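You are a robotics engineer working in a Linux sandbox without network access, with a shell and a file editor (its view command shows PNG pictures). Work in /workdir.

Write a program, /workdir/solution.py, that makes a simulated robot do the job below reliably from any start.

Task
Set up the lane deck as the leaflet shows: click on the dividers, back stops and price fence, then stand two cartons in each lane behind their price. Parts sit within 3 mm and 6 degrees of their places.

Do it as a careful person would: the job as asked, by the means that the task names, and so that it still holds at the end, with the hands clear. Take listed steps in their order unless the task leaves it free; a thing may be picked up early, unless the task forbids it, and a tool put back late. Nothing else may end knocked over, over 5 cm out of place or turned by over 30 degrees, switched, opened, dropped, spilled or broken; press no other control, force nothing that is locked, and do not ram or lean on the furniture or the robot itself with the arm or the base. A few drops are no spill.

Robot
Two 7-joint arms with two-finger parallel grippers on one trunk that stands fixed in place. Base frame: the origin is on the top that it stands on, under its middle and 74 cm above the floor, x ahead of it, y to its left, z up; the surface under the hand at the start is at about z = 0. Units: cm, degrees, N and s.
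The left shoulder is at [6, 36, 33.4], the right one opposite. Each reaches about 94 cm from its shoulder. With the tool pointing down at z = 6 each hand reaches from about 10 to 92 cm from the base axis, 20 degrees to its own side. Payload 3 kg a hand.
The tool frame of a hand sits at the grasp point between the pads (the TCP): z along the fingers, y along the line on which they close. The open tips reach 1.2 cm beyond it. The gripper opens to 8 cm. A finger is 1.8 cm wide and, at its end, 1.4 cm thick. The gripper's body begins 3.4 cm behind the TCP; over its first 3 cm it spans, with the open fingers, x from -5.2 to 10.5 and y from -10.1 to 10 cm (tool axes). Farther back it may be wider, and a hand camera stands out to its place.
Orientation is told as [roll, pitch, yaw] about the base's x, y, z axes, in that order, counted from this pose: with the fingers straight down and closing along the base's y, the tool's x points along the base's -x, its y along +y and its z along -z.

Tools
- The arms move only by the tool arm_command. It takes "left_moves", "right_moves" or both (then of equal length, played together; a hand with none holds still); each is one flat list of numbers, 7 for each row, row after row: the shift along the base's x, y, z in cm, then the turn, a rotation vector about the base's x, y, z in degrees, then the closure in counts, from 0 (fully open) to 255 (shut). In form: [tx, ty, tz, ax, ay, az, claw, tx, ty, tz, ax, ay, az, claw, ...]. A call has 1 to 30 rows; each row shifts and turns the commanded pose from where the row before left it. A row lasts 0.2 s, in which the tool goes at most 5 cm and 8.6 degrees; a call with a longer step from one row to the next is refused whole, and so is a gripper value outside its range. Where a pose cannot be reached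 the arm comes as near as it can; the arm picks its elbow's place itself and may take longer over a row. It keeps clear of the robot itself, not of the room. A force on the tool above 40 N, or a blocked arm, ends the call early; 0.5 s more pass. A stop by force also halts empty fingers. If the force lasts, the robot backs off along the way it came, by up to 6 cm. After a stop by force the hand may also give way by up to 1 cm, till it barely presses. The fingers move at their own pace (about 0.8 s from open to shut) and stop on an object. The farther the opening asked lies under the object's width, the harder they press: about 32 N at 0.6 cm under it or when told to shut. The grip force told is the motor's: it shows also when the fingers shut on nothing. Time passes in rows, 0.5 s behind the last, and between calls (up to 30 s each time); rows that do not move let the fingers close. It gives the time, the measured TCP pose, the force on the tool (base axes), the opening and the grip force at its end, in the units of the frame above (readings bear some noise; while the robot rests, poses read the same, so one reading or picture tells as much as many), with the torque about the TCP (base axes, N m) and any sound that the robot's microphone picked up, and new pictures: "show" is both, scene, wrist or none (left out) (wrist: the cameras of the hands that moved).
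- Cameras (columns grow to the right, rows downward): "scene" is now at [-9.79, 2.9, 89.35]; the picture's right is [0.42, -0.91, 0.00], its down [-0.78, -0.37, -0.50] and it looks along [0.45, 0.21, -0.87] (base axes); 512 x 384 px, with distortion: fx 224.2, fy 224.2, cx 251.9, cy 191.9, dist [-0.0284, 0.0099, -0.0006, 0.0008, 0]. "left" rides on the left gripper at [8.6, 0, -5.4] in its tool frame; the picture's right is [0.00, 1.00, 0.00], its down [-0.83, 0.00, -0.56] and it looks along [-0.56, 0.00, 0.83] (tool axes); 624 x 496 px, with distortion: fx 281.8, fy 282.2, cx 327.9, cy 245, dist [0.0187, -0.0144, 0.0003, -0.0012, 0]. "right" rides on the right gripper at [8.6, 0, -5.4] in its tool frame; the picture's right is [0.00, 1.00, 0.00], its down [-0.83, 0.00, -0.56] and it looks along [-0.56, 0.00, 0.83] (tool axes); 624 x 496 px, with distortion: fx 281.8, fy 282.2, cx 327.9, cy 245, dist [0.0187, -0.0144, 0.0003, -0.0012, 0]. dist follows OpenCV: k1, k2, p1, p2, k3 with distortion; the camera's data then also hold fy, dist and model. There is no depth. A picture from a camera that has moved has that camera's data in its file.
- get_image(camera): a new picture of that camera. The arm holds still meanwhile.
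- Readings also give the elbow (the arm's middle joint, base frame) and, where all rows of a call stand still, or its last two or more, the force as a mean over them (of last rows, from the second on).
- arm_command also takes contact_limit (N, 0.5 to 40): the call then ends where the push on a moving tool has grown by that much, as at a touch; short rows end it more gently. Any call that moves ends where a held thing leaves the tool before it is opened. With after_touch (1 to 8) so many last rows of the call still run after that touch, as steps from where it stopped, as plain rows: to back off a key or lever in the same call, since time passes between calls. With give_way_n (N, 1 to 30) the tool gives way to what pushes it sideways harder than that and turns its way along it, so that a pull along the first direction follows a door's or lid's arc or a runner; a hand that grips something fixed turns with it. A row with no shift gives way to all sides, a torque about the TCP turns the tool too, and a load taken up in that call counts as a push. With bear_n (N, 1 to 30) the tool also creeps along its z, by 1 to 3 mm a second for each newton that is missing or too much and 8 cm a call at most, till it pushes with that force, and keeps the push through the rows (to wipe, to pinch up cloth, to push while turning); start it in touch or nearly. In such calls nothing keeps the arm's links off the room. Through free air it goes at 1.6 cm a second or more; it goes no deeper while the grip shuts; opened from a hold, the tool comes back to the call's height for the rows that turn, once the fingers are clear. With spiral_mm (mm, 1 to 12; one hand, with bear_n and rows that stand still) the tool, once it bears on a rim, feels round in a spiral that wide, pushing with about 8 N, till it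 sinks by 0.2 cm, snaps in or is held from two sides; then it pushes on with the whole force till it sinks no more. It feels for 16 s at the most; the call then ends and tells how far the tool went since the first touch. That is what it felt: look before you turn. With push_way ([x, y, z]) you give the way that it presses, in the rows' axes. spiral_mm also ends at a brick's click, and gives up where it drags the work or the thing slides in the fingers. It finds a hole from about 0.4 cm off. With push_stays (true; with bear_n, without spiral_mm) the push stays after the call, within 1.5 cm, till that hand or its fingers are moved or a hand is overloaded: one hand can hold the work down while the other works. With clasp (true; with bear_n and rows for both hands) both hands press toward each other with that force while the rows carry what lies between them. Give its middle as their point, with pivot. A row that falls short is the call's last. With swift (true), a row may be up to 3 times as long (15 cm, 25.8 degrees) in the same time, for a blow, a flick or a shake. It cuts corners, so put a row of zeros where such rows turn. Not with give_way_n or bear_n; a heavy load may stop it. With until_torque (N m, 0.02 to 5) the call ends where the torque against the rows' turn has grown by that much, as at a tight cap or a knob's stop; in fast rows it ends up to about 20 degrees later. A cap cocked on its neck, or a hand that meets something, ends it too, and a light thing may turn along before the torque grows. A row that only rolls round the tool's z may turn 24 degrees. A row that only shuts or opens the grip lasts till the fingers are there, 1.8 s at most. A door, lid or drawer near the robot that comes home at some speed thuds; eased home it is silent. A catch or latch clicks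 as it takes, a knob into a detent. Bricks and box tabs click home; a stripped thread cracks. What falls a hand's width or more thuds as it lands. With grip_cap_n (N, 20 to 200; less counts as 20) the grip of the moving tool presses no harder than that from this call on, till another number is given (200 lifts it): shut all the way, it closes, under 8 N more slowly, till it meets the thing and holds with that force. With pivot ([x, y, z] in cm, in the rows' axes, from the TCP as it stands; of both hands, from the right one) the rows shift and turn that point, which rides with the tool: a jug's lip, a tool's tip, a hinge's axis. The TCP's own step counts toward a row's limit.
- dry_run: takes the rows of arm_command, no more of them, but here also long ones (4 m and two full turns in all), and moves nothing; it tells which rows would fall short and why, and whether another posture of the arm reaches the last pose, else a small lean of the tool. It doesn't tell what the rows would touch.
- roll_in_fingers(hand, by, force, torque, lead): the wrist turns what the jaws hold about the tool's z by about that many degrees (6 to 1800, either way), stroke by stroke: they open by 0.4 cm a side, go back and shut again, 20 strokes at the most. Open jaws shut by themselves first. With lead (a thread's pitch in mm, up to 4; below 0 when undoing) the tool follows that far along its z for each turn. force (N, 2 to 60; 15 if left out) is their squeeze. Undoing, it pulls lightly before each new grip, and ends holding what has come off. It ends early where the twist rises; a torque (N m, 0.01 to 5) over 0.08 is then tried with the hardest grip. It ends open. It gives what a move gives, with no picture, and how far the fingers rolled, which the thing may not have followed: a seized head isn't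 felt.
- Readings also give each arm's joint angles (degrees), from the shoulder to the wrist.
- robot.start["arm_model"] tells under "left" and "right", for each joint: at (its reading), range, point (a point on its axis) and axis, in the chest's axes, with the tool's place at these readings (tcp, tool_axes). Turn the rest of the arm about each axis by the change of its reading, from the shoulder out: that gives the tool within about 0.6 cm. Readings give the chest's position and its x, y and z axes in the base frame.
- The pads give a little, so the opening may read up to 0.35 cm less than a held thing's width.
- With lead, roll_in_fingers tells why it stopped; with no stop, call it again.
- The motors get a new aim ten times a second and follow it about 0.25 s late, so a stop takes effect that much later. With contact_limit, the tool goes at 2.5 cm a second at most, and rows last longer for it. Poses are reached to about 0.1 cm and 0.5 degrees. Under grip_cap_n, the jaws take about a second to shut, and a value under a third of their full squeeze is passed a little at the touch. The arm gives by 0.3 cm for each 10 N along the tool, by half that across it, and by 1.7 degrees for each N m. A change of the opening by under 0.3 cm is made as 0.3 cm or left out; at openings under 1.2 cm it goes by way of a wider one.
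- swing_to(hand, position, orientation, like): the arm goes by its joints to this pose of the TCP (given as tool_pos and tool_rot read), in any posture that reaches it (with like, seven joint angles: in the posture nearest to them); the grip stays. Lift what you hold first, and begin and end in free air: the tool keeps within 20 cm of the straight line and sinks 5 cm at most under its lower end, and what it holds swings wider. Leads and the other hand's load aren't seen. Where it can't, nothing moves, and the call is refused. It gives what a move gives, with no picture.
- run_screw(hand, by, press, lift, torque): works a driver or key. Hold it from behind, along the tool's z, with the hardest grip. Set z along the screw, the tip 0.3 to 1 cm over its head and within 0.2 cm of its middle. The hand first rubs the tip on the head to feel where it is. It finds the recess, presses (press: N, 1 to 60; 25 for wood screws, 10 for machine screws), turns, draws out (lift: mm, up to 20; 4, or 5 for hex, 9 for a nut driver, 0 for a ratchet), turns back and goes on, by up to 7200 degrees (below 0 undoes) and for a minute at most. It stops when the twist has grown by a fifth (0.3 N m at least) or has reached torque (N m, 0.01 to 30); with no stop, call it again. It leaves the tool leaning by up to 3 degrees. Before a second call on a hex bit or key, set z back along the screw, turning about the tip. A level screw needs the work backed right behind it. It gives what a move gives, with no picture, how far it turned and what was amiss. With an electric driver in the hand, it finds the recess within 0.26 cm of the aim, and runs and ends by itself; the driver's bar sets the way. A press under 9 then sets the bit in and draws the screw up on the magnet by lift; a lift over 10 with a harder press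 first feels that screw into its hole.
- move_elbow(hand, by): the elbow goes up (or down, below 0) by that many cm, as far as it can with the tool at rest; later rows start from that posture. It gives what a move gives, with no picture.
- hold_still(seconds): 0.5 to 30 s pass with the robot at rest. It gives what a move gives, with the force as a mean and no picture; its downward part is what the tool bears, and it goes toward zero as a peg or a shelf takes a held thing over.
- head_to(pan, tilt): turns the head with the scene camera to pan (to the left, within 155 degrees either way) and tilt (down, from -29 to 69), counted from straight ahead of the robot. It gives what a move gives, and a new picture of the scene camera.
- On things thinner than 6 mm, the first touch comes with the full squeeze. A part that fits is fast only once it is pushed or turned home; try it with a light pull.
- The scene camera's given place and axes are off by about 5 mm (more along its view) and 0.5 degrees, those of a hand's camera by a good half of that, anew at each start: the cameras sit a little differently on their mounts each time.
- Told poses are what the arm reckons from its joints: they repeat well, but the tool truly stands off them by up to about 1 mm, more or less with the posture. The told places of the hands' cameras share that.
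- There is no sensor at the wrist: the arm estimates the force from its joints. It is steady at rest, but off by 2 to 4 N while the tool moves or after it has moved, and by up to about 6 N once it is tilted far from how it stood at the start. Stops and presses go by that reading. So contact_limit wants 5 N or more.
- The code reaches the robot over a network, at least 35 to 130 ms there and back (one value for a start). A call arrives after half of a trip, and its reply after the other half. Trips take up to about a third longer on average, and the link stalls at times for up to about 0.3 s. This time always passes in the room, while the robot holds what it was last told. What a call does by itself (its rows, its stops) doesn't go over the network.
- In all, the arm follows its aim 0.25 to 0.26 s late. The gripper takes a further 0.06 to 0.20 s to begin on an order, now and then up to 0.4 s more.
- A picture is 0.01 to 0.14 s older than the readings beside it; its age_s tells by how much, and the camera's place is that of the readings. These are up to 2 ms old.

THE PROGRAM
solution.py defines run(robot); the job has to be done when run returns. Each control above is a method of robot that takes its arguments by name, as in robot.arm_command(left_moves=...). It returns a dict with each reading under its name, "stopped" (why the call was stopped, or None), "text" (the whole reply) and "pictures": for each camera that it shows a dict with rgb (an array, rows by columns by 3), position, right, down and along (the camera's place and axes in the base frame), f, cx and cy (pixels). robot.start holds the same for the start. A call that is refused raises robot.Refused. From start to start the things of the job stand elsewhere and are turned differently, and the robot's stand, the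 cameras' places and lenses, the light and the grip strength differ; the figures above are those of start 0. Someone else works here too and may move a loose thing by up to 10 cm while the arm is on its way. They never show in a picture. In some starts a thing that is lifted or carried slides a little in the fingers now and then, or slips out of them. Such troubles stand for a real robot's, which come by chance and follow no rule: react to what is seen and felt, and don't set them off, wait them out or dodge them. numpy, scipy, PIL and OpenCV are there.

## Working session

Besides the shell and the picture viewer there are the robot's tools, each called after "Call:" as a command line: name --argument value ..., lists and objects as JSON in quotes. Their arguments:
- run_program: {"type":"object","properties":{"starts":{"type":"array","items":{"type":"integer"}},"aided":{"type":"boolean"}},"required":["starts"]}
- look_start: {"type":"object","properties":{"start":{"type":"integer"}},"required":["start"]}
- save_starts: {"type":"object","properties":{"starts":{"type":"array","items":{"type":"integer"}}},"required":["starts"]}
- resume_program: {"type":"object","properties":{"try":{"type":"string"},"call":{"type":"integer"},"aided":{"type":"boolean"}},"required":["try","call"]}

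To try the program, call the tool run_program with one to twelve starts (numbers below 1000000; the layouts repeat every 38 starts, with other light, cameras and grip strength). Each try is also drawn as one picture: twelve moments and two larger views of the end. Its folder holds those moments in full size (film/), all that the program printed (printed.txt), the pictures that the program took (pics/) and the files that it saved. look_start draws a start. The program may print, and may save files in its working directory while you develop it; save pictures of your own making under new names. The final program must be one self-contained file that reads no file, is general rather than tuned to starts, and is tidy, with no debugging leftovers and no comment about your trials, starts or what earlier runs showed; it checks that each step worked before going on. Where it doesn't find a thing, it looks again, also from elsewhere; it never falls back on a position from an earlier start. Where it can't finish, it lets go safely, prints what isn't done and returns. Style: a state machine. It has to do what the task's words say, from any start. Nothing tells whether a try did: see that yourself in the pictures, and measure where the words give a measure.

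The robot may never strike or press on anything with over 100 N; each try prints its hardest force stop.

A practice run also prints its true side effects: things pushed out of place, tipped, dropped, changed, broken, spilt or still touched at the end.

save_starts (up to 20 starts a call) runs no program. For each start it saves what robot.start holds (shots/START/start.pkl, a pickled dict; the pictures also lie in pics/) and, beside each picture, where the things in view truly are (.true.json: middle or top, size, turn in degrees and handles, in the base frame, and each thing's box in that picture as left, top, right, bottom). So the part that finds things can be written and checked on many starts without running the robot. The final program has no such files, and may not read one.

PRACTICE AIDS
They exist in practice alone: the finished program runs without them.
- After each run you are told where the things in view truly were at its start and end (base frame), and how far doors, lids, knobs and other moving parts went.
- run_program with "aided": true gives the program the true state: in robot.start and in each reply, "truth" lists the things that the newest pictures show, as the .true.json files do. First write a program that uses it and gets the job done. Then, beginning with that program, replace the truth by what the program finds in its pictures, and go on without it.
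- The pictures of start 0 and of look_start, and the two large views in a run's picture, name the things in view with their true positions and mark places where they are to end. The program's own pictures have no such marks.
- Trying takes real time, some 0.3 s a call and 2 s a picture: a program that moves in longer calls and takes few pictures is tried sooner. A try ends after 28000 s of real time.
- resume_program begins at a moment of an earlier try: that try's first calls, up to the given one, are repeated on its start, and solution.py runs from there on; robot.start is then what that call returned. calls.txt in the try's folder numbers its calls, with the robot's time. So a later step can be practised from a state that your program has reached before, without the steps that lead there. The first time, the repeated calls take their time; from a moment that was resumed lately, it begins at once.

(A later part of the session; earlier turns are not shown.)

```bash
cd /workdir && cat src/e_plan.py
```

```text
# ---------------------------------------------------------------------------------------- planning

TABLE_BOX = box(-60, 140, -130, 130, -5, 0)
WALL_BOX = box(39, 60, -130, 100, 0, 150)
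APPROACH = 5.0


class Grip:
    """A way to hold a part: the tool's pose in the part's frame, its way out in its own, and the openings."""

    def __init__(self, tool, width, cost=0.0, way_out=-Z, openings=None):
        self.tool, self.width, self.cost, self.way_out = tool, width, cost, way_out
        self.before, self.after = openings or (max(width + 1.3, 2.0), max(width + 0.7, 1.4))
        self.hand_before, self.hand_after = hand_boxes(self.before), hand_boxes(self.after)
        self.stands = tool[2, 2] < -0.4 and moved(tool, CUBE @ self.hand_after[:, :3, :3].swapaxes(1, 2)
                                                  + self.hand_after[:, None, :3, 3])[..., 2].min() > 0.15

    def backed(self, tool, distance=APPROACH):
        return tool @ shift(*distance * self.way_out)


def grips(kind, across, width, points, leans=range(0, 360, 15), towards=-Z):
    """Grips that close along one axis at points (x, y, z, cost), leaning about that axis."""
    found = []
    for (*point, cost), lean, closing in itertools.product(points, leans, (across, -across)):
        fingers = moved(spin(*lean * across), towards)
        found.append(Grip(pose(point, np.array([np.cross(closing, fingers), closing, fingers]).T), width, cost))
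    gaps = clearance([grip.tool @ grip.hand_after for grip in found], kind.shape.boxes)
    return [grip for grip, gap in zip(found, gaps) if gap > 0.09]


def top_grips(kind, across, width, points, lean):
    """Grips on a standing part, which the hand leaves straight upwards."""
    return [Grip(grip.tool, width, grip.cost + (math.degrees(math.acos(min(1, -grip.tool[2, 2]))) / 30) ** 2, grip.tool[2, :3])
            for grip in grips(kind, across, width, points, range(-lean, lean + 1, 15)) if grip.stands]


OPEN_HAND, SHUT_HAND = (Grip(TOOL_DOWN, opening, openings=(opening, opening)) for opening in (FULL_OPENING, 0.0))
ALONG_DIVIDER, ALONG_FENCE = (0, -2, 2, -4, 4), (-1.6, 1.6, -6, 6, -10, 10)
TOP_GRIPS = {
    DIVIDER: top_grips(DIVIDER, Y, 0.3, [(x, 0, z, abs(x) / 2 + z - 3.1) for x in ALONG_DIVIDER for z in (3.1, 3.6, 4.1)], 45),
    STOP: top_grips(STOP, X, 0.4, [(-1.1, 0, 5.0, 0), (-1.1, 0, 5.5, 0.4)], 30)
    + top_grips(STOP, Y, 4.2, [(-1.1, 0, 5.4, 1.0), (-1.1, 0, 5.8, 1.4)], 45),
    FENCE: top_grips(FENCE, X, 0.3, [(-0.65, y, z, z - 2.9 + abs(y) / 4) for y in ALONG_FENCE for z in (2.9, 3.4, 3.9)], 30)}
ALL_GRIPS = {
    DIVIDER: grips(DIVIDER, Y, 0.3, [(x, 0, z, abs(x) / 8 + z / 2 - 1.3) for x in (*ALONG_DIVIDER, -5.5, 5.5) for z in (2.6, 3.6)])
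    + grips(DIVIDER, Y, 1.6, [(x, 0, z, 0.5 - z) for x in (*ALONG_DIVIDER, -5.5, 5.5) for z in (0.3, -0.4)])
    + [grip for side in (1, -1) for grip in grips(DIVIDER, Z, FOOT, [(x, 1.5 * side, FOOT / 2, 1) for x in (*ALONG_DIVIDER, -5.2, 5.2)],
                                                  [0], -side * Y)],
    STOP: grips(STOP, X, 0.4, [(-1.1, y, z, 0) for y in (0, -1.4, 1.4) for z in (4.6, 5.2)])
    + grips(STOP, Y, 4.2, [(0.4, 0, 0.4, 0), (1.0, 0, 0.4, 0.4), (-0.7, 0, 0.6, 0.2), (-1.4, 0, 0.6, 0.5), (-1.1, 0, 3, 1), (-1.1, 0, 5, 1)])
    + grips(STOP, Z, FOOT, [(0.8, y, FOOT / 2, 0.5) for y in (-1.6, 1.6)], towards=-X),
    FENCE: grips(FENCE, X, 0.3, [(-0.65, y, z, abs(y) / 4 + z - 2.6) for y in ALONG_FENCE for z in (2.6, 3.6)])
    + grips(FENCE, Z, FOOT, [(x, y, FOOT / 2, abs(y) / 4) for x in (0.9, 1.2) for y in ALONG_FENCE], towards=-X)
    + grips(FENCE, X, 1.6, [(0, y, z, abs(y) / 4 + 0.5 - z) for y in ALONG_FENCE for z in (0.3, -0.4)])
    + grips(FENCE, Z, 3.4, [(x, y, 1.7, abs(y) / 4 + 1) for x in (-0.7, -1.3) for y in ALONG_FENCE], (-15, 0, 15), X)
    + grips(FENCE, spin(y=27)[2, :3], 3.75, [(-0.95, y, 1.21, abs(y) / 4 + 2) for y in ALONG_FENCE], [0], spin(y=27)[0, :3])}
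for carton, (_, depth, height) in zip(CARTONS, LANES):
    TOP_GRIPS[carton] = (top_grips(carton, Y, CARTON_WIDTH, [(0, 0, height - down, 1.3 - down) for down in (1.3, 0.7, 0.2)], 45)
                         + top_grips(carton, X, depth, [(0, 0, height - down, 2.3 - down) for down in (1.3, 0.0)], 45))
    ALL_GRIPS[carton] = (
        grips(carton, Y, CARTON_WIDTH, [(x * depth, 0, z, abs(x)) for x in (0, -0.25, 0.25, -0.5, 0.5) for z in (0.9, height / 2, height - 0.9)])
        + grips(carton, X, depth, [(0, y, z, abs(y) / 6) for y in (0, -1.7, 1.7) for z in (0.9, height / 2, height - 0.9)]))


def crowding(first, second):
    """What it costs that the boxes of one arm come near those of the other."""
    gaps = clearance(first, second, far=7.0)
    return np.where(gaps > 2, 7 - gaps, np.inf)


class Place:
    """Where one part belongs, and its rank in the order of the work."""

    def __init__(self, name, kind, frame, rank):
        self.name, self.kind, self.frame, self.rank = name, kind, frame, rank


def leaflet_steps(deck):
    """The places, step by step as the leaflet has them; low cartons go first, to leave the fingers room."""
    ranks = itertools.count()

    def place(name, kind, x, y):
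        return Place(name, kind, deck @ shift(x, y, DECK_TOP), next(ranks))

    def row(name, ahead):
        return [place(f'{name} {CARTONS[lane].name}', CARTONS[lane],
                      LANE_FRONT + 0.2 + 0.3 * ahead + (ahead + 0.5) * LANES[lane][1], LANE_Y[lane])
                for lane in np.argsort([height for _, _, height in LANES])]

    return [[place(f'divider {at + 1}', DIVIDER, 0, DIVIDER_Y[at]) for at in reversed(range(len(DIVIDER_Y)))],
            [place(f'back stop {at + 1}', STOP, STOP_X[at], LANE_Y[at]) for at in reversed(range(len(LANES)))],
            [place('price fence', FENCE, FENCE_X, 0)], row('rear', 1), row('front', 0)]


class Move:
    """One part's way, in one hand, to a goal: its place, or a spot on the table."""

    def __init__(self, arm, thing, grip, goal, place=None, cost=0.0):
        self.arm, self.thing, self.grip, self.goal, self.place, self.cost = arm, thing, grip, goal, place, cost
        self.hold, self.tries = grip.tool, 0
        self.tool_at_lift = self.target = None

    @property
    def grasp(self):
        return self.thing.frame @ self.hold

    @property
    def held(self):
        """The part's pose, reckoned from the hand's."""
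        return self.arm.tool @ inverse(self.hold)

    @property
    def body(self):
        """The boxes of the hand and its load, in the tool's frame."""
        return np.concatenate([hand_boxes(self.grip.width), inverse(self.hold) @ self.thing.kind.shape.boxes])


class Handover(Move):
    """A fallen part's way to a pose in the air, in which the other hand can take it by its top."""


class Push(Move):
    """A part's way before the fingers, which go from the start to the end."""

    def __init__(self, arm, thing, fingers, start, end, goal, cost):
        grip = Grip(inverse(thing.frame) @ start, fingers.width, 0, start[2, :3], (fingers.width,) * 2)
        super().__init__(arm, thing, grip, goal, None, cost)
        self.end = end


def cheapest_first(moves):
    return sorted(moves, key=lambda move: move.cost)


class Room:
    """What stands where, and the ways between."""

    def __init__(self, arms, deck):
        self.arms, self.deck, self.things, self.unseen, self.failed_grasps = arms, deck, [], [], []
        self.fixtures = [Thing(HEAD_POLE, shift()), *(Thing(ARM_FOOT, shift(*arm.chain.shoulder[:2])) for arm in arms)]
        self.columns = [shift(*arm.chain.shoulder[:2]) @ box(-7, 7, -7, 7, 0, 22) for arm in arms]
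        self.clutter = [deck @ box(-25, 39, -55, 50, 0, 9), deck @ box(22, 39, -35, 35, 0, 27), deck @ box(-30, 39, -130, -55, 0, 20)]

    def others(self, thing=None):
        return [other for other in (*self.things, *self.fixtures, Thing(DECK, self.deck)) if other is not thing]

    def obstacles(self, without=None):
        return np.concatenate([[TABLE_BOX, self.deck @ WALL_BOX, *self.clutter, *self.unseen, *self.columns],
                               *(other.boxes for other in self.others(without))])

    @staticmethod
    def reach_costs(arm, tools, options, obstacles, taking=True):
        """What it costs the arm to come to, or leave, each of these poses with these grips (inf: it can't)."""
        tools, obstacles = np.array(tools), np.array([*obstacles, *arm.keep_out])
        hands = np.array([grip.hand_before if taking else grip.hand_after for grip in options])
        ways_out = (tools[:, :3, :3] @ np.array([grip.way_out for grip in options])[..., None])[..., 0]
        costs = np.zeros(len(tools))
        for distance, whole_arm in ((0, False), (APPROACH / 2, False), (APPROACH, False), (0, True), (APPROACH, True)):
            left = np.flatnonzero(np.isfinite(costs))
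            if not len(left):
                break
            poses = tools[left]
            poses[:, :3, 3] += distance * ways_out[left]
            if whole_arm:
                joints, strain = arm.chain.solve(poses)
                links = arm.chain.link_boxes(joints)[:, 1:]
                costs[left] += np.where(clearance(links, obstacles, far=0.1) > 0, strain / 2, np.inf)
                costs[left] += (6 - clearance(links, arm.keep_out[:1], far=6)) / 3
            else:
                gaps = clearance(poses[:, None] @ hands[left], obstacles, far=1.0)
                costs[left] += np.where(gaps > 0.12, (1 if distance else 2) * (1 - gaps) ** 2, np.inf)
        return costs

    @staticmethod
    def route(arm, start, goal, body, obstacles, margin, joints=None, pace=3.8):
        """The lowest way up, across and down on which the boxes of the body keep the margin, or None."""
        def gaps(path):
            bodies = np.array(path)[:, None] @ body
            return np.minimum(clearance(bodies, obstacles[~tall], margin + 0.1), clearance(bodies, obstacles[tall], margin + 0.1) + slack)

        obstacles = np.array([*obstacles, *arm.keep_out])
        tall = obstacles[:, 2, 3] + np.abs(obstacles[:, 2, :3]).sum(1) > 50
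        slack = margin + 0.3 - clearance(np.array([start, goal])[:, None] @ body, obstacles[tall], margin + 0.3).min()
        least = min(0.3, gaps([start, goal]).min()) - 0.1
        for floor in np.arange(min(start[2, 3], goal[2, 3]), 50, 1.0):
            ends = [raised(end, max(0, floor - end[2, 3])) for end in (start, goal)]
            if gaps(ends).min() < margin:
                continue
            first = arm.chain.solve(ends[:1], None if joints is None else joints[None])[0][0]
            across = arm.chain.sweep(*ends, first, arm.chain.solve(ends[1:])[0][0], pace)
            between = [pose((a[:3, 3] + b[:3, 3]) / 2, b[:3, :3]) for a, b in zip([ends[0], *across], across)]
            if gaps(across + between).min() < margin:
                continue
            path = line(start, ends[0], 2.0) + across + line(ends[1], goal, 2.0)
            angles, strain = arm.chain.solve(path)
            if gaps(path).min() > least and np.isfinite(strain).all() and \
                    clearance(arm.chain.link_boxes(angles)[:, 1:], obstacles, far=0.1).min() > 0:
                return path
        return None

    def hover(self, move):
        """The tool's pose over the goal at which the load is still clear of all round it."""
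        heights = np.arange(0 if isinstance(move, Handover) else 1.8, 14, 0.5)
        gaps = clearance([raised(move.goal, height) @ move.thing.kind.shape.boxes for height in heights], self.obstacles(move.thing))
        return raised(move.goal @ move.hold, heights[np.argmax(gaps > 1.0)])

    def takes(self, arm, thing, options=None):
        """The grips with which the arm can take the thing, as (cost, grip), the cheapest first."""
        options = options or (TOP_GRIPS if thing.upright else ALL_GRIPS)[thing.kind]
        tools = thing.frame @ np.array([grip.tool for grip in options])
        costs = [grip.cost for grip in options] + self.reach_costs(arm, tools, options, self.obstacles(thing))
        costs += 0 if thing.upright else 3 * (1 + tools[:, 2, 2])
        for tool in [tool for which, tool in self.failed_grasps if which is arm]:
            costs += 4 * np.exp(-(((tools - tool) * (3, 3, 3, 0.4)) ** 2).sum((1, 2)) / 2)
        return [(costs[at], options[at]) for at in np.argsort(costs) if np.isfinite(costs[at])]

    def endings(self, arm, thing, takes, goals, goal_costs, place=None):
        """The moves that set the thing down at one of the goals, from takes given as (cost, grip)."""
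        found = []
        for cost, grip in takes[:max(12, 300 // len(goals))] if len(goals) else ():
            costs = cost + goal_costs + self.reach_costs(arm, goals @ grip.tool, [grip] * len(goals), self.obstacles(thing), False)
            found += [Move(arm, thing, grip, goal, place, cost) for goal, cost in zip(goals, costs) if np.isfinite(cost)]
        return found

    def moves(self, thing, goals, goal_costs, place=None):
        """The moves that stand the thing at one of the goals, the cheapest first."""
        found = []
        for arm in self.arms:
            takes = [(cost, grip) for cost, grip in self.takes(arm, thing) if grip.stands]
            if place and thing.kind not in CARTONS:
                takes = [(cost + grip.cost, grip) for cost, grip in takes if np.abs(grip.tool[:2, 3]).max() < 2.1]
            found += self.endings(arm, thing, takes, goals, goal_costs, place)
        return cheapest_first(found)

    def placings(self, thing, place):
        """The moves that bring the standing thing to the place, the cheapest first."""
        goals = np.array(place.kind.twins(place.frame))
        turns = np.array([apart(thing.frame, goal)[1] for goal in goals])
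        return self.moves(thing, goals, turns / 120 + apart(thing.frame, place.frame)[0] / 15, place)

    def handovers(self, giver, thing, takes):
        """The moves that hold the thing out to the other hand, from takes given as (cost, grip)."""
        tops, obstacles, pairs = TOP_GRIPS[thing.kind], self.obstacles(thing), []
        for cost, grip in takes[:40]:
            costs = crowding([top.tool @ top.hand_before for top in tops], grip.tool @ grip.hand_after)
            costs += [cost + top.cost / 2 for top in tops]
            pairs += [(costs[at], grip, tops[at]) for at in np.argsort(costs)[:2] if np.isfinite(costs[at])]
        return [move for cost, grip, top in sorted(pairs, key=lambda pair: pair[0])[:8]
                for move in self.meetings(giver, thing, grip, top, cost, obstacles)]

    def meetings(self, giver, thing, grip, top, cost, obstacles):
        """The best handovers from one grip to another, with the two hands leaning towards each other."""
        between = unit(grip.tool[:3, 2] + top.tool[:3, 2] + 0.01 * top.tool[:3, 0])
        tips = [pose(rotation=Rotation.align_vectors([-Z], [unit(between + bias * top.tool[:3, 2])])[0].as_matrix()) for bias in (0, 1)]
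        turns = [spin(z=yaw) @ tip @ shift(*-thing.kind.shape.middle) for tip in tips for yaw in range(0, 360, 30)]
        turns = [turn for turn in turns if (turn @ (grip.tool - top.tool))[1, 2] * giver.side <= 0]
        frames = np.array([shift(*point) @ turn for point in grid((26, 36, 44), (-12, 0, 12), (14, 20)).reshape(-1, 3) for turn in turns])
        costs = cost + frames[:, 2, 3] / 6 + self.reach_costs(giver, frames @ grip.tool, [grip] * len(frames), obstacles, False)
        frames, costs = frames[np.isfinite(costs)], costs[np.isfinite(costs)]
        if not len(frames):
            return []
        costs += self.reach_costs(giver.partner, frames @ top.tool, [top] * len(frames), obstacles)
        costs += 3 - clearance(shift(z=-14) @ frames[:, None] @ thing.kind.shape.boxes, obstacles[1:]).clip(0)
        links = [arm.chain.link_boxes(arm.chain.solve(frames @ one.tool)[0]) for arm, one in ((giver, grip), (giver.partner, top))]
        costs += crowding(*links)
        return [Handover(giver, thing, grip, frames[at], None, costs[at]) for at in np.argsort(costs)[:3] if np.isfinite(costs[at])]

    def receptions(self, given):
        """The moves by which the free hand can take the part that the other one holds out, the cheapest first."""
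        arm, thing, giver_boxes = given.arm.partner, given.thing, given.arm.boxes()
        moves = [Move(arm, thing, grip, thing.frame, None, cost / 2 + crowding([thing.frame @ grip.tool @ grip.hand_before], giver_boxes)[0])
                 for cost, grip in self.takes(arm, thing, TOP_GRIPS[thing.kind])]
        return cheapest_first([move for move in moves if np.isfinite(move.cost)])[:15]

    def fits(self, move):
        """Whether the hand, as it holds the part now, has room at the goal."""
        grip = Grip(move.hold, move.grip.width, 0, move.grip.way_out)
        return bool(self.endings(move.arm, move.thing, [(0, grip)], np.array([move.goal]), 0))

    def spots(self, thing, tip=np.eye(4), away_from=()):
        """Poses in which the thing, turned so, may rest on the free table, and how awkward each is."""
        spots = np.array([(x, y, yaw) for x in (-14, -6, 2, 9, 12, 15) for y in range(-42, 43, 6) for yaw in range(-180, 180, 45)])
        frames = np.array([self.deck @ shift(x, y) @ spin(z=yaw) for x, y, yaw in spots]) @ thing.kind.resting(tip)
        gaps = clearance(frames[:, None] @ thing.kind.shape.boxes, self.obstacles(thing)[1:], far=6)
        costs = np.linalg.norm(frames[:, :3, 3] - thing.middle, axis=1) / 20 + (6 - gaps) / 2 + np.abs(spots[:, 1]) / 30
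        costs += np.abs(spots[:, 2]) / 180 * (tip[2, 2] == 1)
        for point in away_from:
            gaps[np.linalg.norm(frames[:, :3, 3] - point, axis=1) < 17] = 0
        best = [at for at in np.argsort(costs) if gaps[at] > 2][:120]
        return frames[best], costs[best]

    def pushes(self, thing):
        """The ways to shove the thing to where it is easier to grip, the cheapest first."""
        fingers, obstacles, found = OPEN_HAND if thing.kind is FENCE else SHUT_HAND, self.obstacles(thing), []
        if thing.kind is FENCE:
            ways = [(0, aside, 1.55 + lean / 100, lean, 0) for lean in (0, 3, 6, 10) for aside in (0, -1.5, 1.5, -3, 3)]
        else:
            ways = [(heading, 0, thing.lowest + height, 0, yaw)
                    for heading in range(0, 360, 45) for height in (1.55, 2.2, 3.2) for yaw in range(0, 360, 90)]
        for heading, group in itertools.groupby(ways, key=lambda way: way[0]):
            course = shift(*thing.middle[:2]) @ pose(rotation=self.deck[:3, :3]) @ spin(z=heading)
            lanes = np.array([[course @ shift(behind, aside, height) @ spin(y=-lean) @ spin(z=yaw) @ TOOL_DOWN
                               for behind in np.arange(10, -14, -0.1)] for _, aside, height, lean, yaw in group])

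            def meeting(frame, gap):
                gaps = [clearance(lane[:, None] @ fingers.hand_before, frame @ thing.kind.shape.boxes, 1) for lane in lanes]
                return np.array([lane[np.argmax(gap > along)] for lane, along in zip(lanes, gaps)])

            local, starts = inverse(course) @ thing.frame, meeting(thing.frame, 0.4)
            squared = spin(z=math.degrees(math.atan(local[0, 1] / local[1, 1])) if thing.kind is FENCE else 0)
            start_costs = [self.reach_costs(arm, starts, [fingers] * len(lanes), self.obstacles()) for arm in self.arms]
            for distance in np.arange(1.5, 12, 0.5 if thing.kind is FENCE else 1.5) if np.isfinite(start_costs).any() else ():
                goal = course @ shift(-distance) @ squared @ local
                room = clearance([raised(goal, 0.3) @ thing.kind.shape.boxes], obstacles)[0]
                if room < -0.3:
                    break
                ends = meeting(goal, 0)
                afterwards = min([20, *(cost for arm in self.arms for cost, _ in self.suppose(thing, goal, self.takes, arm, thing))])
                for arm, costs in zip(self.arms, start_costs):
                    costs = costs + self.reach_costs(arm, ends, [fingers] * len(lanes), obstacles) + afterwards + distance / 10
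                    found += [Push(arm, thing, fingers, start, end, goal, cost + abs(moved(inverse(course), end[:3, 3])[1]) / 5)
                              for start, end, cost in zip(starts, ends, costs) if np.isfinite(cost) and apart(start, end)[0] > 1]
        return cheapest_first(found)

    @staticmethod
    def suppose(thing, frame, question, *arguments):
        """The answer to the question if the thing stood in that pose."""
        true_frame, thing.frame = thing.frame, frame
        answer = question(*arguments)
        thing.frame = true_frame
        return answer

    def rightings(self, thing, away_from=()):
        """Moves that stand the thing on the free table or, if it has fallen, hand it over to be stood there."""
        yield from self.moves(thing, *self.spots(thing, away_from=away_from))[:200:8]
        if not thing.upright:
            yield from cheapest_first([move for arm in self.arms for move in self.handovers(arm, thing, self.takes(arm, thing))])[:12]

    def layings(self, thing):
        """Moves that lay the fallen thing, as it is, on the free table where it can be righted."""
        spots = self.spots(thing, pose(rotation=thing.frame[:3, :3]))
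        moves = cheapest_first([move for arm in self.arms for move in self.endings(arm, thing, self.takes(arm, thing), *spots)])
        tried = []
        for move in moves:
            if len(tried) < 8 and not any(np.less(apart(move.goal, goal), (15, 30)).all() for goal in [thing.frame, *tried]):
                tried.append(move.goal)
                if self.suppose(thing, thing.kind.laid_down(move.goal), lambda: any(self.rightings(thing))):
                    yield from [other for other in moves if other.goal is move.goal or np.allclose(other.goal, move.goal)][:3]

    def shifts(self, thing, away_from=()):
        """Moves that bring the thing nearer to standing free on the table."""
        yield from self.rightings(thing, away_from)
        if not thing.upright:
            yield from self.layings(thing)

    def options(self, place):
        """Moves that help to fill the place, the most direct first."""
        loose = [thing for thing in self.things if not thing.place]
        on_deck = [thing for thing in loose if clearance([thing.boxes], [self.deck @ DECK_BOX @ np.diag((1, 1, 12, 1))])[0] < 0]
        intruders = [thing for thing in on_deck if clearance([thing.boxes], place.frame @ place.kind.shape.boxes)[0] < 0.1]
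        fitting = [thing for thing in loose if thing.kind is place.kind and set(intruders) <= {thing}]
        for thing in on_deck:
            if thing in fitting and thing.upright:
                yield from self.placings(thing, place)[:6]
            yield from self.shifts(thing)
        for thing in on_deck:
            yield from self.pushes(thing)[:6]
        moves = [move for thing in fitting if thing.upright for move in self.placings(thing, place)]
        yield from sorted(moves, key=lambda move: move.cost + move.arm.parked)[:12]
        for thing in sorted(fitting, key=lambda thing: not thing.upright):
            for move in self.shifts(thing):
                if not thing.upright or not thing.is_at(move.goal, 3, 20) and self.suppose(thing, move.goal, self.placings, thing, place):
                    yield move
            if thing.kind is FENCE:
                yield from self.pushes(thing)[:6]
        cramped = [thing.middle for thing in (intruders or fitting)[:1]] + [place.frame[:3, 3]]
        movable = loose + [thing for thing in self.things if thing.kind in CARTONS and thing.place and thing.place.rank > place.rank]
        gaps = [np.linalg.norm(thing.middle - cramped, axis=1).min() for thing in movable]
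        for thing in [movable[at] for at in np.argsort(gaps) if 0 < gaps[at] < 15]:
            yield from self.shifts(thing, cramped)
        for thing in fitting:
            yield from self.pushes(thing)[:6]

    def onward(self, move):
        """Other ends for a move whose part is in the hand: standing on the table, in the other hand, or laid down."""
        arm, thing = move.arm, move.thing
        takes = [(0, Grip(move.hold, move.grip.width, 0, move.grip.way_out))]
        avoided = [move.goal[:3, 3]] if move.tries > 1 and not move.place else []
        yield from cheapest_first(self.endings(arm, thing, takes, *self.spots(thing, away_from=avoided)))[:20]
        if move.tries < 2:
            yield from cheapest_first(self.handovers(arm, thing, takes))
        for tip in [pose(rotation=(move.tool_at_lift @ inverse(move.hold))[:3, :3]), *thing.kind.rests[1:]]:
            yield from cheapest_first(self.endings(arm, thing, takes, *self.spots(thing, pose(rotation=tip[:3, :3]), avoided)))[:10]

    def sights(self, arm, target, distance, pitch, yaw):
        """Poses of the tool from which its camera looks at the target, those nearest the wish first."""
        options = grid(pitch + np.arange(-30, 31, 10), (-20, 0, 20), yaw + np.arange(-45, 46, 15)).reshape(-1, 3)
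        tools = Rotation.from_euler('yxz', options, degrees=True).as_matrix()
        tools = np.array([pose(rotation=rotation) for rotation in tools]) @ TOOL_DOWN
        cameras = tools @ CAMERA_ON_TOOL
        tools[:, :3, 3] = target - distance * cameras[:, :3, :3] @ unit(np.array([0, -0.16, 1])) - cameras[:, :3, 3]
        costs = self.reach_costs(arm, tools, [OPEN_HAND] * len(tools), self.obstacles())
        costs += (((options - (pitch, 0, yaw)) / (15, 15, 25)) ** 2).sum(1)
        costs[clearance(tools[:, None] @ hand_boxes(FULL_OPENING), self.obstacles()) < 2.5] = np.inf
        return [tools[at] for at in np.argsort(costs)[:5] if np.isfinite(costs[at])]
```

Call:
run_program --starts '[2,3,4,18,24,25]' --aided true

```text
start 2: the program ran to its end; ended at 1109 s after 664 calls; force stops 1, the hardest at 40 N; side effects: none; picture: runs/023_start2/film.png
truly, at the start (base frame, cm): rose soap carton middle [42.5, -28.1, 4.3], turned -101.0 degrees; rose soap carton middle [41.7, -39.0, 4.3], turned -74.0 degrees; air freshener carton middle [13.3, -18.4, 3.9], turned 135.0 degrees; air freshener carton middle [20.4, -27.4, 3.9], turned -86.0 degrees; flush block carton middle [49.4, -22.0, 3.5], turned -87.0 degrees; flush block carton middle [60.9, -35.9, 3.5], turned -69.0 degrees; moth ball carton middle [36.3, -27.9, 3.7], turned -79.0 degrees; moth ball carton middle [34.0, -36.2, 3.7], turned 143.0 degrees; lane divider middle [24.6, 39.1, 2.0], turned -97.0 degrees; lane divider middle [28.6, 33.2, 2.0], turned -73.0 degrees; lane divider middle [33.3, 27.3, 2.0], turned -87.0 degrees; lane divider middle [33.9, 21.7, 2.0], turned -92.0 degrees; lane divider middle [28.1, 16.9, 2.0], turned -93.0 degrees; back stop middle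 [55.9, 20.9, 2.8], turned -114.0 degrees; back stop middle [45.2, 22.0, 2.8], turned -90.0 degrees; back stop middle [48.1, 31.9, 2.8], turned -72.0 degrees
truly, at the end (base frame, cm): rose soap carton middle [31.4, 7.6, 5.7], turned -90.0 degrees; rose soap carton middle [28.3, 7.6, 5.7], turned -91.0 degrees; air freshener carton middle [31.8, -0.2, 5.3], turned 90.0 degrees; air freshener carton middle [28.4, -0.1, 5.3], turned 89.0 degrees; flush block carton middle [32.5, -7.8, 4.9], turned -90.0 degrees; flush block carton middle [28.7, -7.9, 4.9], turned -90.0 degrees; moth ball carton middle [31.6, -15.5, 5.1], turned -89.0 degrees; moth ball carton middle [28.2, -15.5, 5.1], turned 90.0 degrees; lane divider middle [33.4, 3.7, 3.4], turned -90.0 degrees; lane divider middle [33.4, -4.0, 3.4], turned -90.0 degrees; lane divider middle [33.4, -11.7, 3.4], turned -90.0 degrees; lane divider middle [33.4, 11.4, 3.4], turned -90.0 degrees; lane divider middle [33.4, -19.4, 3.5], turned -90.0 degrees; back stop middle [35.9, -7.8, 4.2], turned -90.0 degrees; back stop middle [34.7, -15.6, 4.2], turned -90.0 degrees; back stop middle [35.1, -0.1, 4.2], turned -90.0 degrees
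 slipped from the fingers | divider: the other hand did not get it | divider: the other hand did not get it | divider: the other hand did not get it | divider: it was laid down | divider: the other hand did not get it | divider: it was put down where it hung | divider: it slipped from the fingers | price fence: it slipped from the fingers | price fence: the grip missed it | the lane deck is set up cpu 159

start 3: the program ran to its end; ended at 514 s after 329 calls; force stops 0; side effects: none; picture: runs/023_start3/film.png
truly, at the start (base frame, cm): rose soap carton middle [43.5, -26.6, 4.3], turned -74.0 degrees; rose soap carton middle [40.8, -40.0, 4.3], turned -85.0 degrees; air freshener carton middle [16.3, -26.2, 3.9], turned -96.0 degrees; air freshener carton middle [26.6, -33.7, 3.9], turned -107.0 degrees; flush block carton middle [50.2, -31.5, 3.5], turned -87.0 degrees; flush block carton middle [56.4, -37.4, 3.5], turned -103.0 degrees; moth ball carton middle [34.0, -29.8, 3.7], turned -170.0 degrees; moth ball carton middle [34.5, -41.9, 3.7], turned 67.0 degrees; lane divider middle [39.8, 39.0, 2.0], turned -100.0 degrees; lane divider middle [30.7, 31.6, 2.0], turned -94.0 degrees; lane divider middle [28.4, 26.0, 2.0], turned -92.0 degrees; lane divider middle [32.3, 21.4, 2.0], turned -88.0 degrees; lane divider middle [24.2, 17.1, 2.0], turned -89.0 degrees; back stop middle [42.6, 31.5, 2.8], turned -109.0 degrees; back stop middle [44.1, 18.6, 2.8], turned -106.0 degrees; back stop middle [55.3, 22.1, 2.8], turned -69.0 degrees
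truly, at the end (base frame, cm): rose soap carton middle [43.5, -26.6, 4.3], turned -74.0 degrees; rose soap carton middle [40.8, -40.0, 4.3], turned -85.0 degrees; air freshener carton middle [16.3, -26.2, 3.9], turned -96.0 degrees; air freshener carton middle [26.6, -33.7, 3.9], turned -107.0 degrees; flush block carton middle [50.2, -31.5, 3.5], turned -87.0 degrees; flush block carton middle [56.4, -37.4, 3.5], turned -103.0 degrees; moth ball carton middle [34.0, -29.8, 3.7], turned -170.0 degrees; moth ball carton middle [34.5, -41.9, 3.7], turned 67.0 degrees; lane divider middle [33.4, -19.4, 3.4], turned -90.0 degrees; lane divider middle [33.4, 11.4, 3.4], turned -90.0 degrees; lane divider middle [33.4, 3.7, 3.4], turned -90.0 degrees; lane divider middle [33.4, -11.7, 3.4], turned -90.0 degrees; lane divider middle [33.4, -4.0, 3.4], turned -90.0 degrees; back stop middle [34.3, 7.5, 4.2], turned -90.0 degrees; back stop middle [34.7, -15.6, 4.2], turned -89.0 degrees; back stop middle [35.1, -0.2, 4.2], turned -90.0 degrees
no way to set the price fence | no way to set the price fence | no way to set the price fence | not done: price fence, rear flush block carton, rear moth ball carton, rear air freshener carton, rear rose soap carton, front flush block carton, front moth ball carton, front air freshener carton, front rose soap carton cpu 109

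start 4: the program ran to its end; ended at 810 s after 498 calls; force stops 0; side effects: none; picture: runs/023_start4/film.png
truly, at the start (base frame, cm): rose soap carton middle [42.3, -30.4, 4.3], turned -85.0 degrees; rose soap carton middle [43.1, -41.2, 4.3], turned -125.0 degrees; air freshener carton middle [14.8, -19.8, 3.9], turned -108.0 degrees; air freshener carton middle [21.5, -33.3, 3.9], turned -58.0 degrees; flush block carton middle [47.5, -25.1, 3.5], turned -86.0 degrees; flush block carton middle [48.4, -33.1, 3.5], turned -80.0 degrees; moth ball carton middle [34.8, -31.4, 3.7], turned -103.0 degrees; moth ball carton middle [34.1, -42.1, 3.7], turned 26.0 degrees; lane divider middle [31.8, 39.7, 2.0], turned -91.0 degrees; lane divider middle [29.1, 32.3, 2.0], turned -88.0 degrees; lane divider middle [31.5, 28.6, 2.0], turned -92.0 degrees; lane divider middle [20.7, 24.2, 2.0], turned -99.0 degrees; lane divider middle [32.9, 19.5, 2.0], turned -87.0 degrees; back stop middle [55.1, 23.9, 2.8], turned -84.0 degrees; back stop middle [44.3, 24.3, 2.8], turned -128.0 degrees; back stop middle [58.9, 30.0, 2.8], turned -76.0 degrees
truly, at the end (base frame, cm): rose soap carton middle [31.3, 7.6, 5.7], turned -90.0 degrees; rose soap carton middle [28.2, 7.6, 5.7], turned -90.0 degrees; air freshener carton middle [32.1, 0.0, 5.3], turned -90.0 degrees; air freshener carton middle [28.3, -0.1, 5.3], turned 90.0 degrees; flush block carton middle [32.5, -8.0, 4.9], turned -90.0 degrees; flush block carton middle [28.7, -7.8, 4.9], turned -90.0 degrees; moth ball carton middle [31.6, -15.5, 5.1], turned -90.0 degrees; moth ball carton middle [28.3, -15.6, 5.1], turned -90.0 degrees; lane divider middle [33.4, -11.7, 3.4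], turned -90.0 degrees; lane divider middle [33.4, 3.7, 3.4], turned -90.0 degrees; lane divider middle [33.4, -4.0, 3.4], turned -90.0 degrees; lane divider middle [33.4, 11.4, 3.4], turned -90.0 degrees; lane divider middle [33.4, -19.4, 3.4], turned -90.0 degrees; back stop middle [34.3, 7.5, 4.2], turned -90.0 degrees; price fence middle [25.8, -4.0, 3.1], turned -90.0 degrees; zero tile middle [29.0, -104.0, 3.7], turned -90.0 degrees
divider: it slipped from the fingers | the lane deck is set up cpu 106

start 18: the program ran to its end; ended at 2311 s after 1405 calls; force stops 1, the hardest at 40 N; side effects: none; picture: runs/023_start18/film.png
truly, at the start (base frame, cm): rose soap carton middle [36.1, -8.1, 4.3], turned -153.0 degrees; rose soap carton middle [34.7, -15.1, 4.3], turned -94.0 degrees; air freshener carton middle [16.5, -8.5, 3.9], turned -49.0 degrees; air freshener carton middle [9.3, -19.8, 3.9], turned -96.0 degrees; flush block carton middle [43.6, -8.3, 3.5], turned -95.0 degrees; flush block carton middle [44.1, -19.8, 3.5], turned -99.0 degrees; moth ball carton middle [26.8, -7.6, 3.7], turned -91.0 degrees; moth ball carton middle [27.5, -19.1, 3.7], turned -87.0 degrees; lane divider middle [27.4, 56.2, 2.0], turned -85.0 degrees; lane divider middle [24.4, 52.0, 2.0], turned -86.0 degrees; lane divider middle [25.0, 46.1, 2.0], turned -88.0 degrees; lane divider middle [28.6, 42.2, 2.0], turned -87.0 degrees; lane divider middle [26.3, 38.1, 2.0], turned -87.0 degrees; back stop middle [38.4, 55.9, 2.8], turned -74.0 degrees; back stop middle [38.1, 42.8, 2.8], turned -83.0 degrees; back stop middle [49.1, 53.2, 2.8], turned -101.0 degrees
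truly, at the end (base frame, cm): rose soap carton middle [26.3, 27.6, 5.7], turned -90.0 degrees; rose soap carton middle [30.2, 46.1, 4.3], turned 88.0 degrees; air freshener carton middle [26.9, 19.9, 5.3], turned -90.0 degrees; air freshener carton middle [9.3, -19.8, 3.9], turned -96.0 degrees; flush block carton middle [27.6, 12.2, 4.9], turned -90.0 degrees; flush block carton middle [23.5, 12.2, 4.9], turned -90.0 degrees; moth ball carton middle [26.5, 4.5, 5.1], turned -90.0 degrees; moth ball carton middle [23.3, 4.5, 5.1], turned -90.0 degrees; lane divider middle [28.4, 0.6, 3.4], turned -90.0 degrees; lane divider middle [28.4, 8.3, 3.4], turned -90.0 degrees; lane divider middle [28.4, 16.0, 3.4], turned -90.0 degrees; lane divider middle [28.4, 23.7, 3.4], turned -90.0 degrees; lane divider middle [28.4, 31.4, 3.4], turned -90.0 degrees; back stop middle [29.3, 27.6, 4.2], turned -90.0 degrees; price fence middle [20.8, 16.0, 3.1], turned -90.0 degrees; three tile middle [24.0, -89.0, 3.7], turned -90.0 degrees
 fingers | back stop: it slipped from the fingers | rose soap carton: it slipped from the fingers | rose soap carton: it slipped from the fingers | rose soap carton: it slipped from the fingers | rose soap carton: it slipped from the fingers | rose soap carton: it slipped from the fingers | rose soap carton: it slipped from the fingers | not done: front air freshener carton, front rose soap carton cpu 289

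start 24: the program ran to its end; ended at 819 s after 496 calls; force stops 0; side effects: none; picture: runs/023_start24/film.png
truly, at the start (base frame, cm): rose soap carton middle [36.5, -29.3, 4.3], turned -77.0 degrees; rose soap carton middle [39.2, -41.4, 4.3], turned -90.0 degrees; air freshener carton middle [23.5, -31.4, 3.9], turned -123.0 degrees; air freshener carton middle [20.8, -41.9, 3.9], turned -98.0 degrees; flush block carton middle [43.3, -31.8, 3.5], turned -90.0 degrees; flush block carton middle [51.6, -40.4, 3.5], turned -99.0 degrees; moth ball carton middle [29.4, -28.6, 3.7], turned -90.0 degrees; moth ball carton middle [30.2, -40.7, 3.7], turned -23.0 degrees; lane divider middle [25.3, 37.5, 2.0], turned -74.0 degrees; lane divider middle [27.6, 31.4, 2.0], turned -83.0 degrees; lane divider middle [21.6, 26.3, 2.0], turned -85.0 degrees; lane divider middle [26.2, 22.0, 2.0], turned -87.0 degrees; lane divider middle [14.8, 17.6, 2.0], turned -95.0 degrees; back stop middle [35.7, 36.7, 2.8], turned -90.0 degrees; back stop middle [38.1, 23.1, 2.8], turned -93.0 degrees; back stop middle [47.6, 32.3, 2.8], turned -112.0 degrees
truly, at the end (base frame, cm): rose soap carton middle [26.3, 7.6, 5.7], turned -90.0 degrees; rose soap carton middle [23.3, 7.6, 5.7], turned -90.0 degrees; air freshener carton middle [23.5, -0.1, 5.3], turned 90.0 degrees; air freshener carton middle [27.0, -0.2, 5.3], turned 91.0 degrees; flush block carton middle [27.5, -7.9, 4.9], turned -90.0 degrees; flush block carton middle [23.6, -7.8, 4.9], turned -90.0 degrees; moth ball carton middle [23.3, -15.6, 5.1], turned -90.0 degrees; moth ball carton middle [26.7, -15.5, 5.1], turned 90.0 degrees; lane divider middle [28.4, 11.4, 3.4],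 turned -90.0 degrees; lane divider middle [28.4, -11.7, 3.4], turned -90.0 degrees; lane divider middle [28.4, 3.7, 3.4], turned -90.0 degrees; lane divider middle [28.4, -19.4, 3.4], turned -90.0 degrees; lane divider middle [28.4, -4.0, 3.4], turned -90.0 degrees; back stop middle [29.3, 7.6, 4.2], turned -90.0 degrees; back stop middle [30.9, -7.8, 4.2], turned -90.0 degrees; back stop middle [30.1, -0.2, 4.2], turned -90.0 degrees
moth ball carton: it slipped from the fingers | rose soap carton: it slipped from the fingers | the lane deck is set up cpu 103

start 25: the program ran to its end; ended at 588 s after 382 calls; force stops 0; side effects: none; picture: runs/023_start25/film.png
truly, at the start (base frame, cm): rose soap carton middle [42.9, -23.0, 4.3], turned -75.0 degrees; rose soap carton middle [41.7, -34.4, 4.3], turned -91.0 degrees; air freshener carton middle [20.7, -21.6, 3.9], turned -50.0 degrees; air freshener carton middle [20.7, -36.5, 3.9], turned -55.0 degrees; flush block carton middle [49.6, -24.7, 3.5], turned -102.0 degrees; flush block carton middle [47.9, -37.6, 3.5], turned -91.0 degrees; moth ball carton middle [35.0, -25.5, 3.7], turned 45.0 degrees; moth ball carton middle [34.5, -35.9, 3.7], turned -109.0 degrees; lane divider middle [31.7, 41.9, 2.0], turned -91.0 degrees; lane divider middle [24.4, 36.4, 2.0], turned -83.0 degrees; lane divider middle [29.6, 31.2, 2.0], turned -92.0 degrees; lane divider middle [31.3, 26.7, 2.0], turned -85.0 degrees; lane divider middle [30.3, 22.2, 2.0], turned -86.0 degrees; back stop middle [43.9, 35.8, 1.3], turned 20.0 degrees; back stop middle [44.5, 28.2, 2.8], turned -83.0 degrees; back stop middle [57.8, 23.7, 2.8], turned -86.0 degrees
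truly, at the end (base frame, cm): rose soap carton middle [42.9, -23.0, 4.3], turned -75.0 degrees; rose soap carton middle [41.7, -34.4, 4.3], turned -91.0 degrees; air freshener carton middle [20.7, -21.6, 3.9], turned -50.0 degrees; air freshener carton middle [20.7, -36.5, 3.9], turned -55.0 degrees; flush block carton middle [49.6, -24.7, 3.5], turned -102.0 degrees; flush block carton middle [47.9, -37.6, 3.5], turned -91.0 degrees; moth ball carton middle [35.0, -25.5, 3.7], turned 45.0 degrees; moth ball carton middle [34.5, -35.9, 3.7], turned -109.0 degrees; lane divider middle [33.4, 8.7, 3.4], turned -90.0 degrees; lane divider middle [33.4, 16.4, 3.4], turned -90.0 degrees; lane divider middle [33.4, 1.0, 3.4], turned -90.0 degrees; lane divider middle [33.4, -6.7, 3.4], turned -90.0 degrees; lane divider middle [33.4, -14.4, 3.4], turned -90.0 degrees; back stop middle [34.3, 12.6, 4.2], turned -90.0 degrees; back stop middle [35.9, -2.8, 4.2], turned -90.0 degrees; back stop middle [35.1, 4.9, 4.2], turned -90.0 degrees
no way to set the price fence | no way to set the price fence | no way to set the price fence | not done: price fence, rear flush block carton, rear moth ball carton, rear air freshener carton, rear rose soap carton, front flush block carton, front moth ball carton, front air freshener carton, front rose soap carton cpu 90
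```

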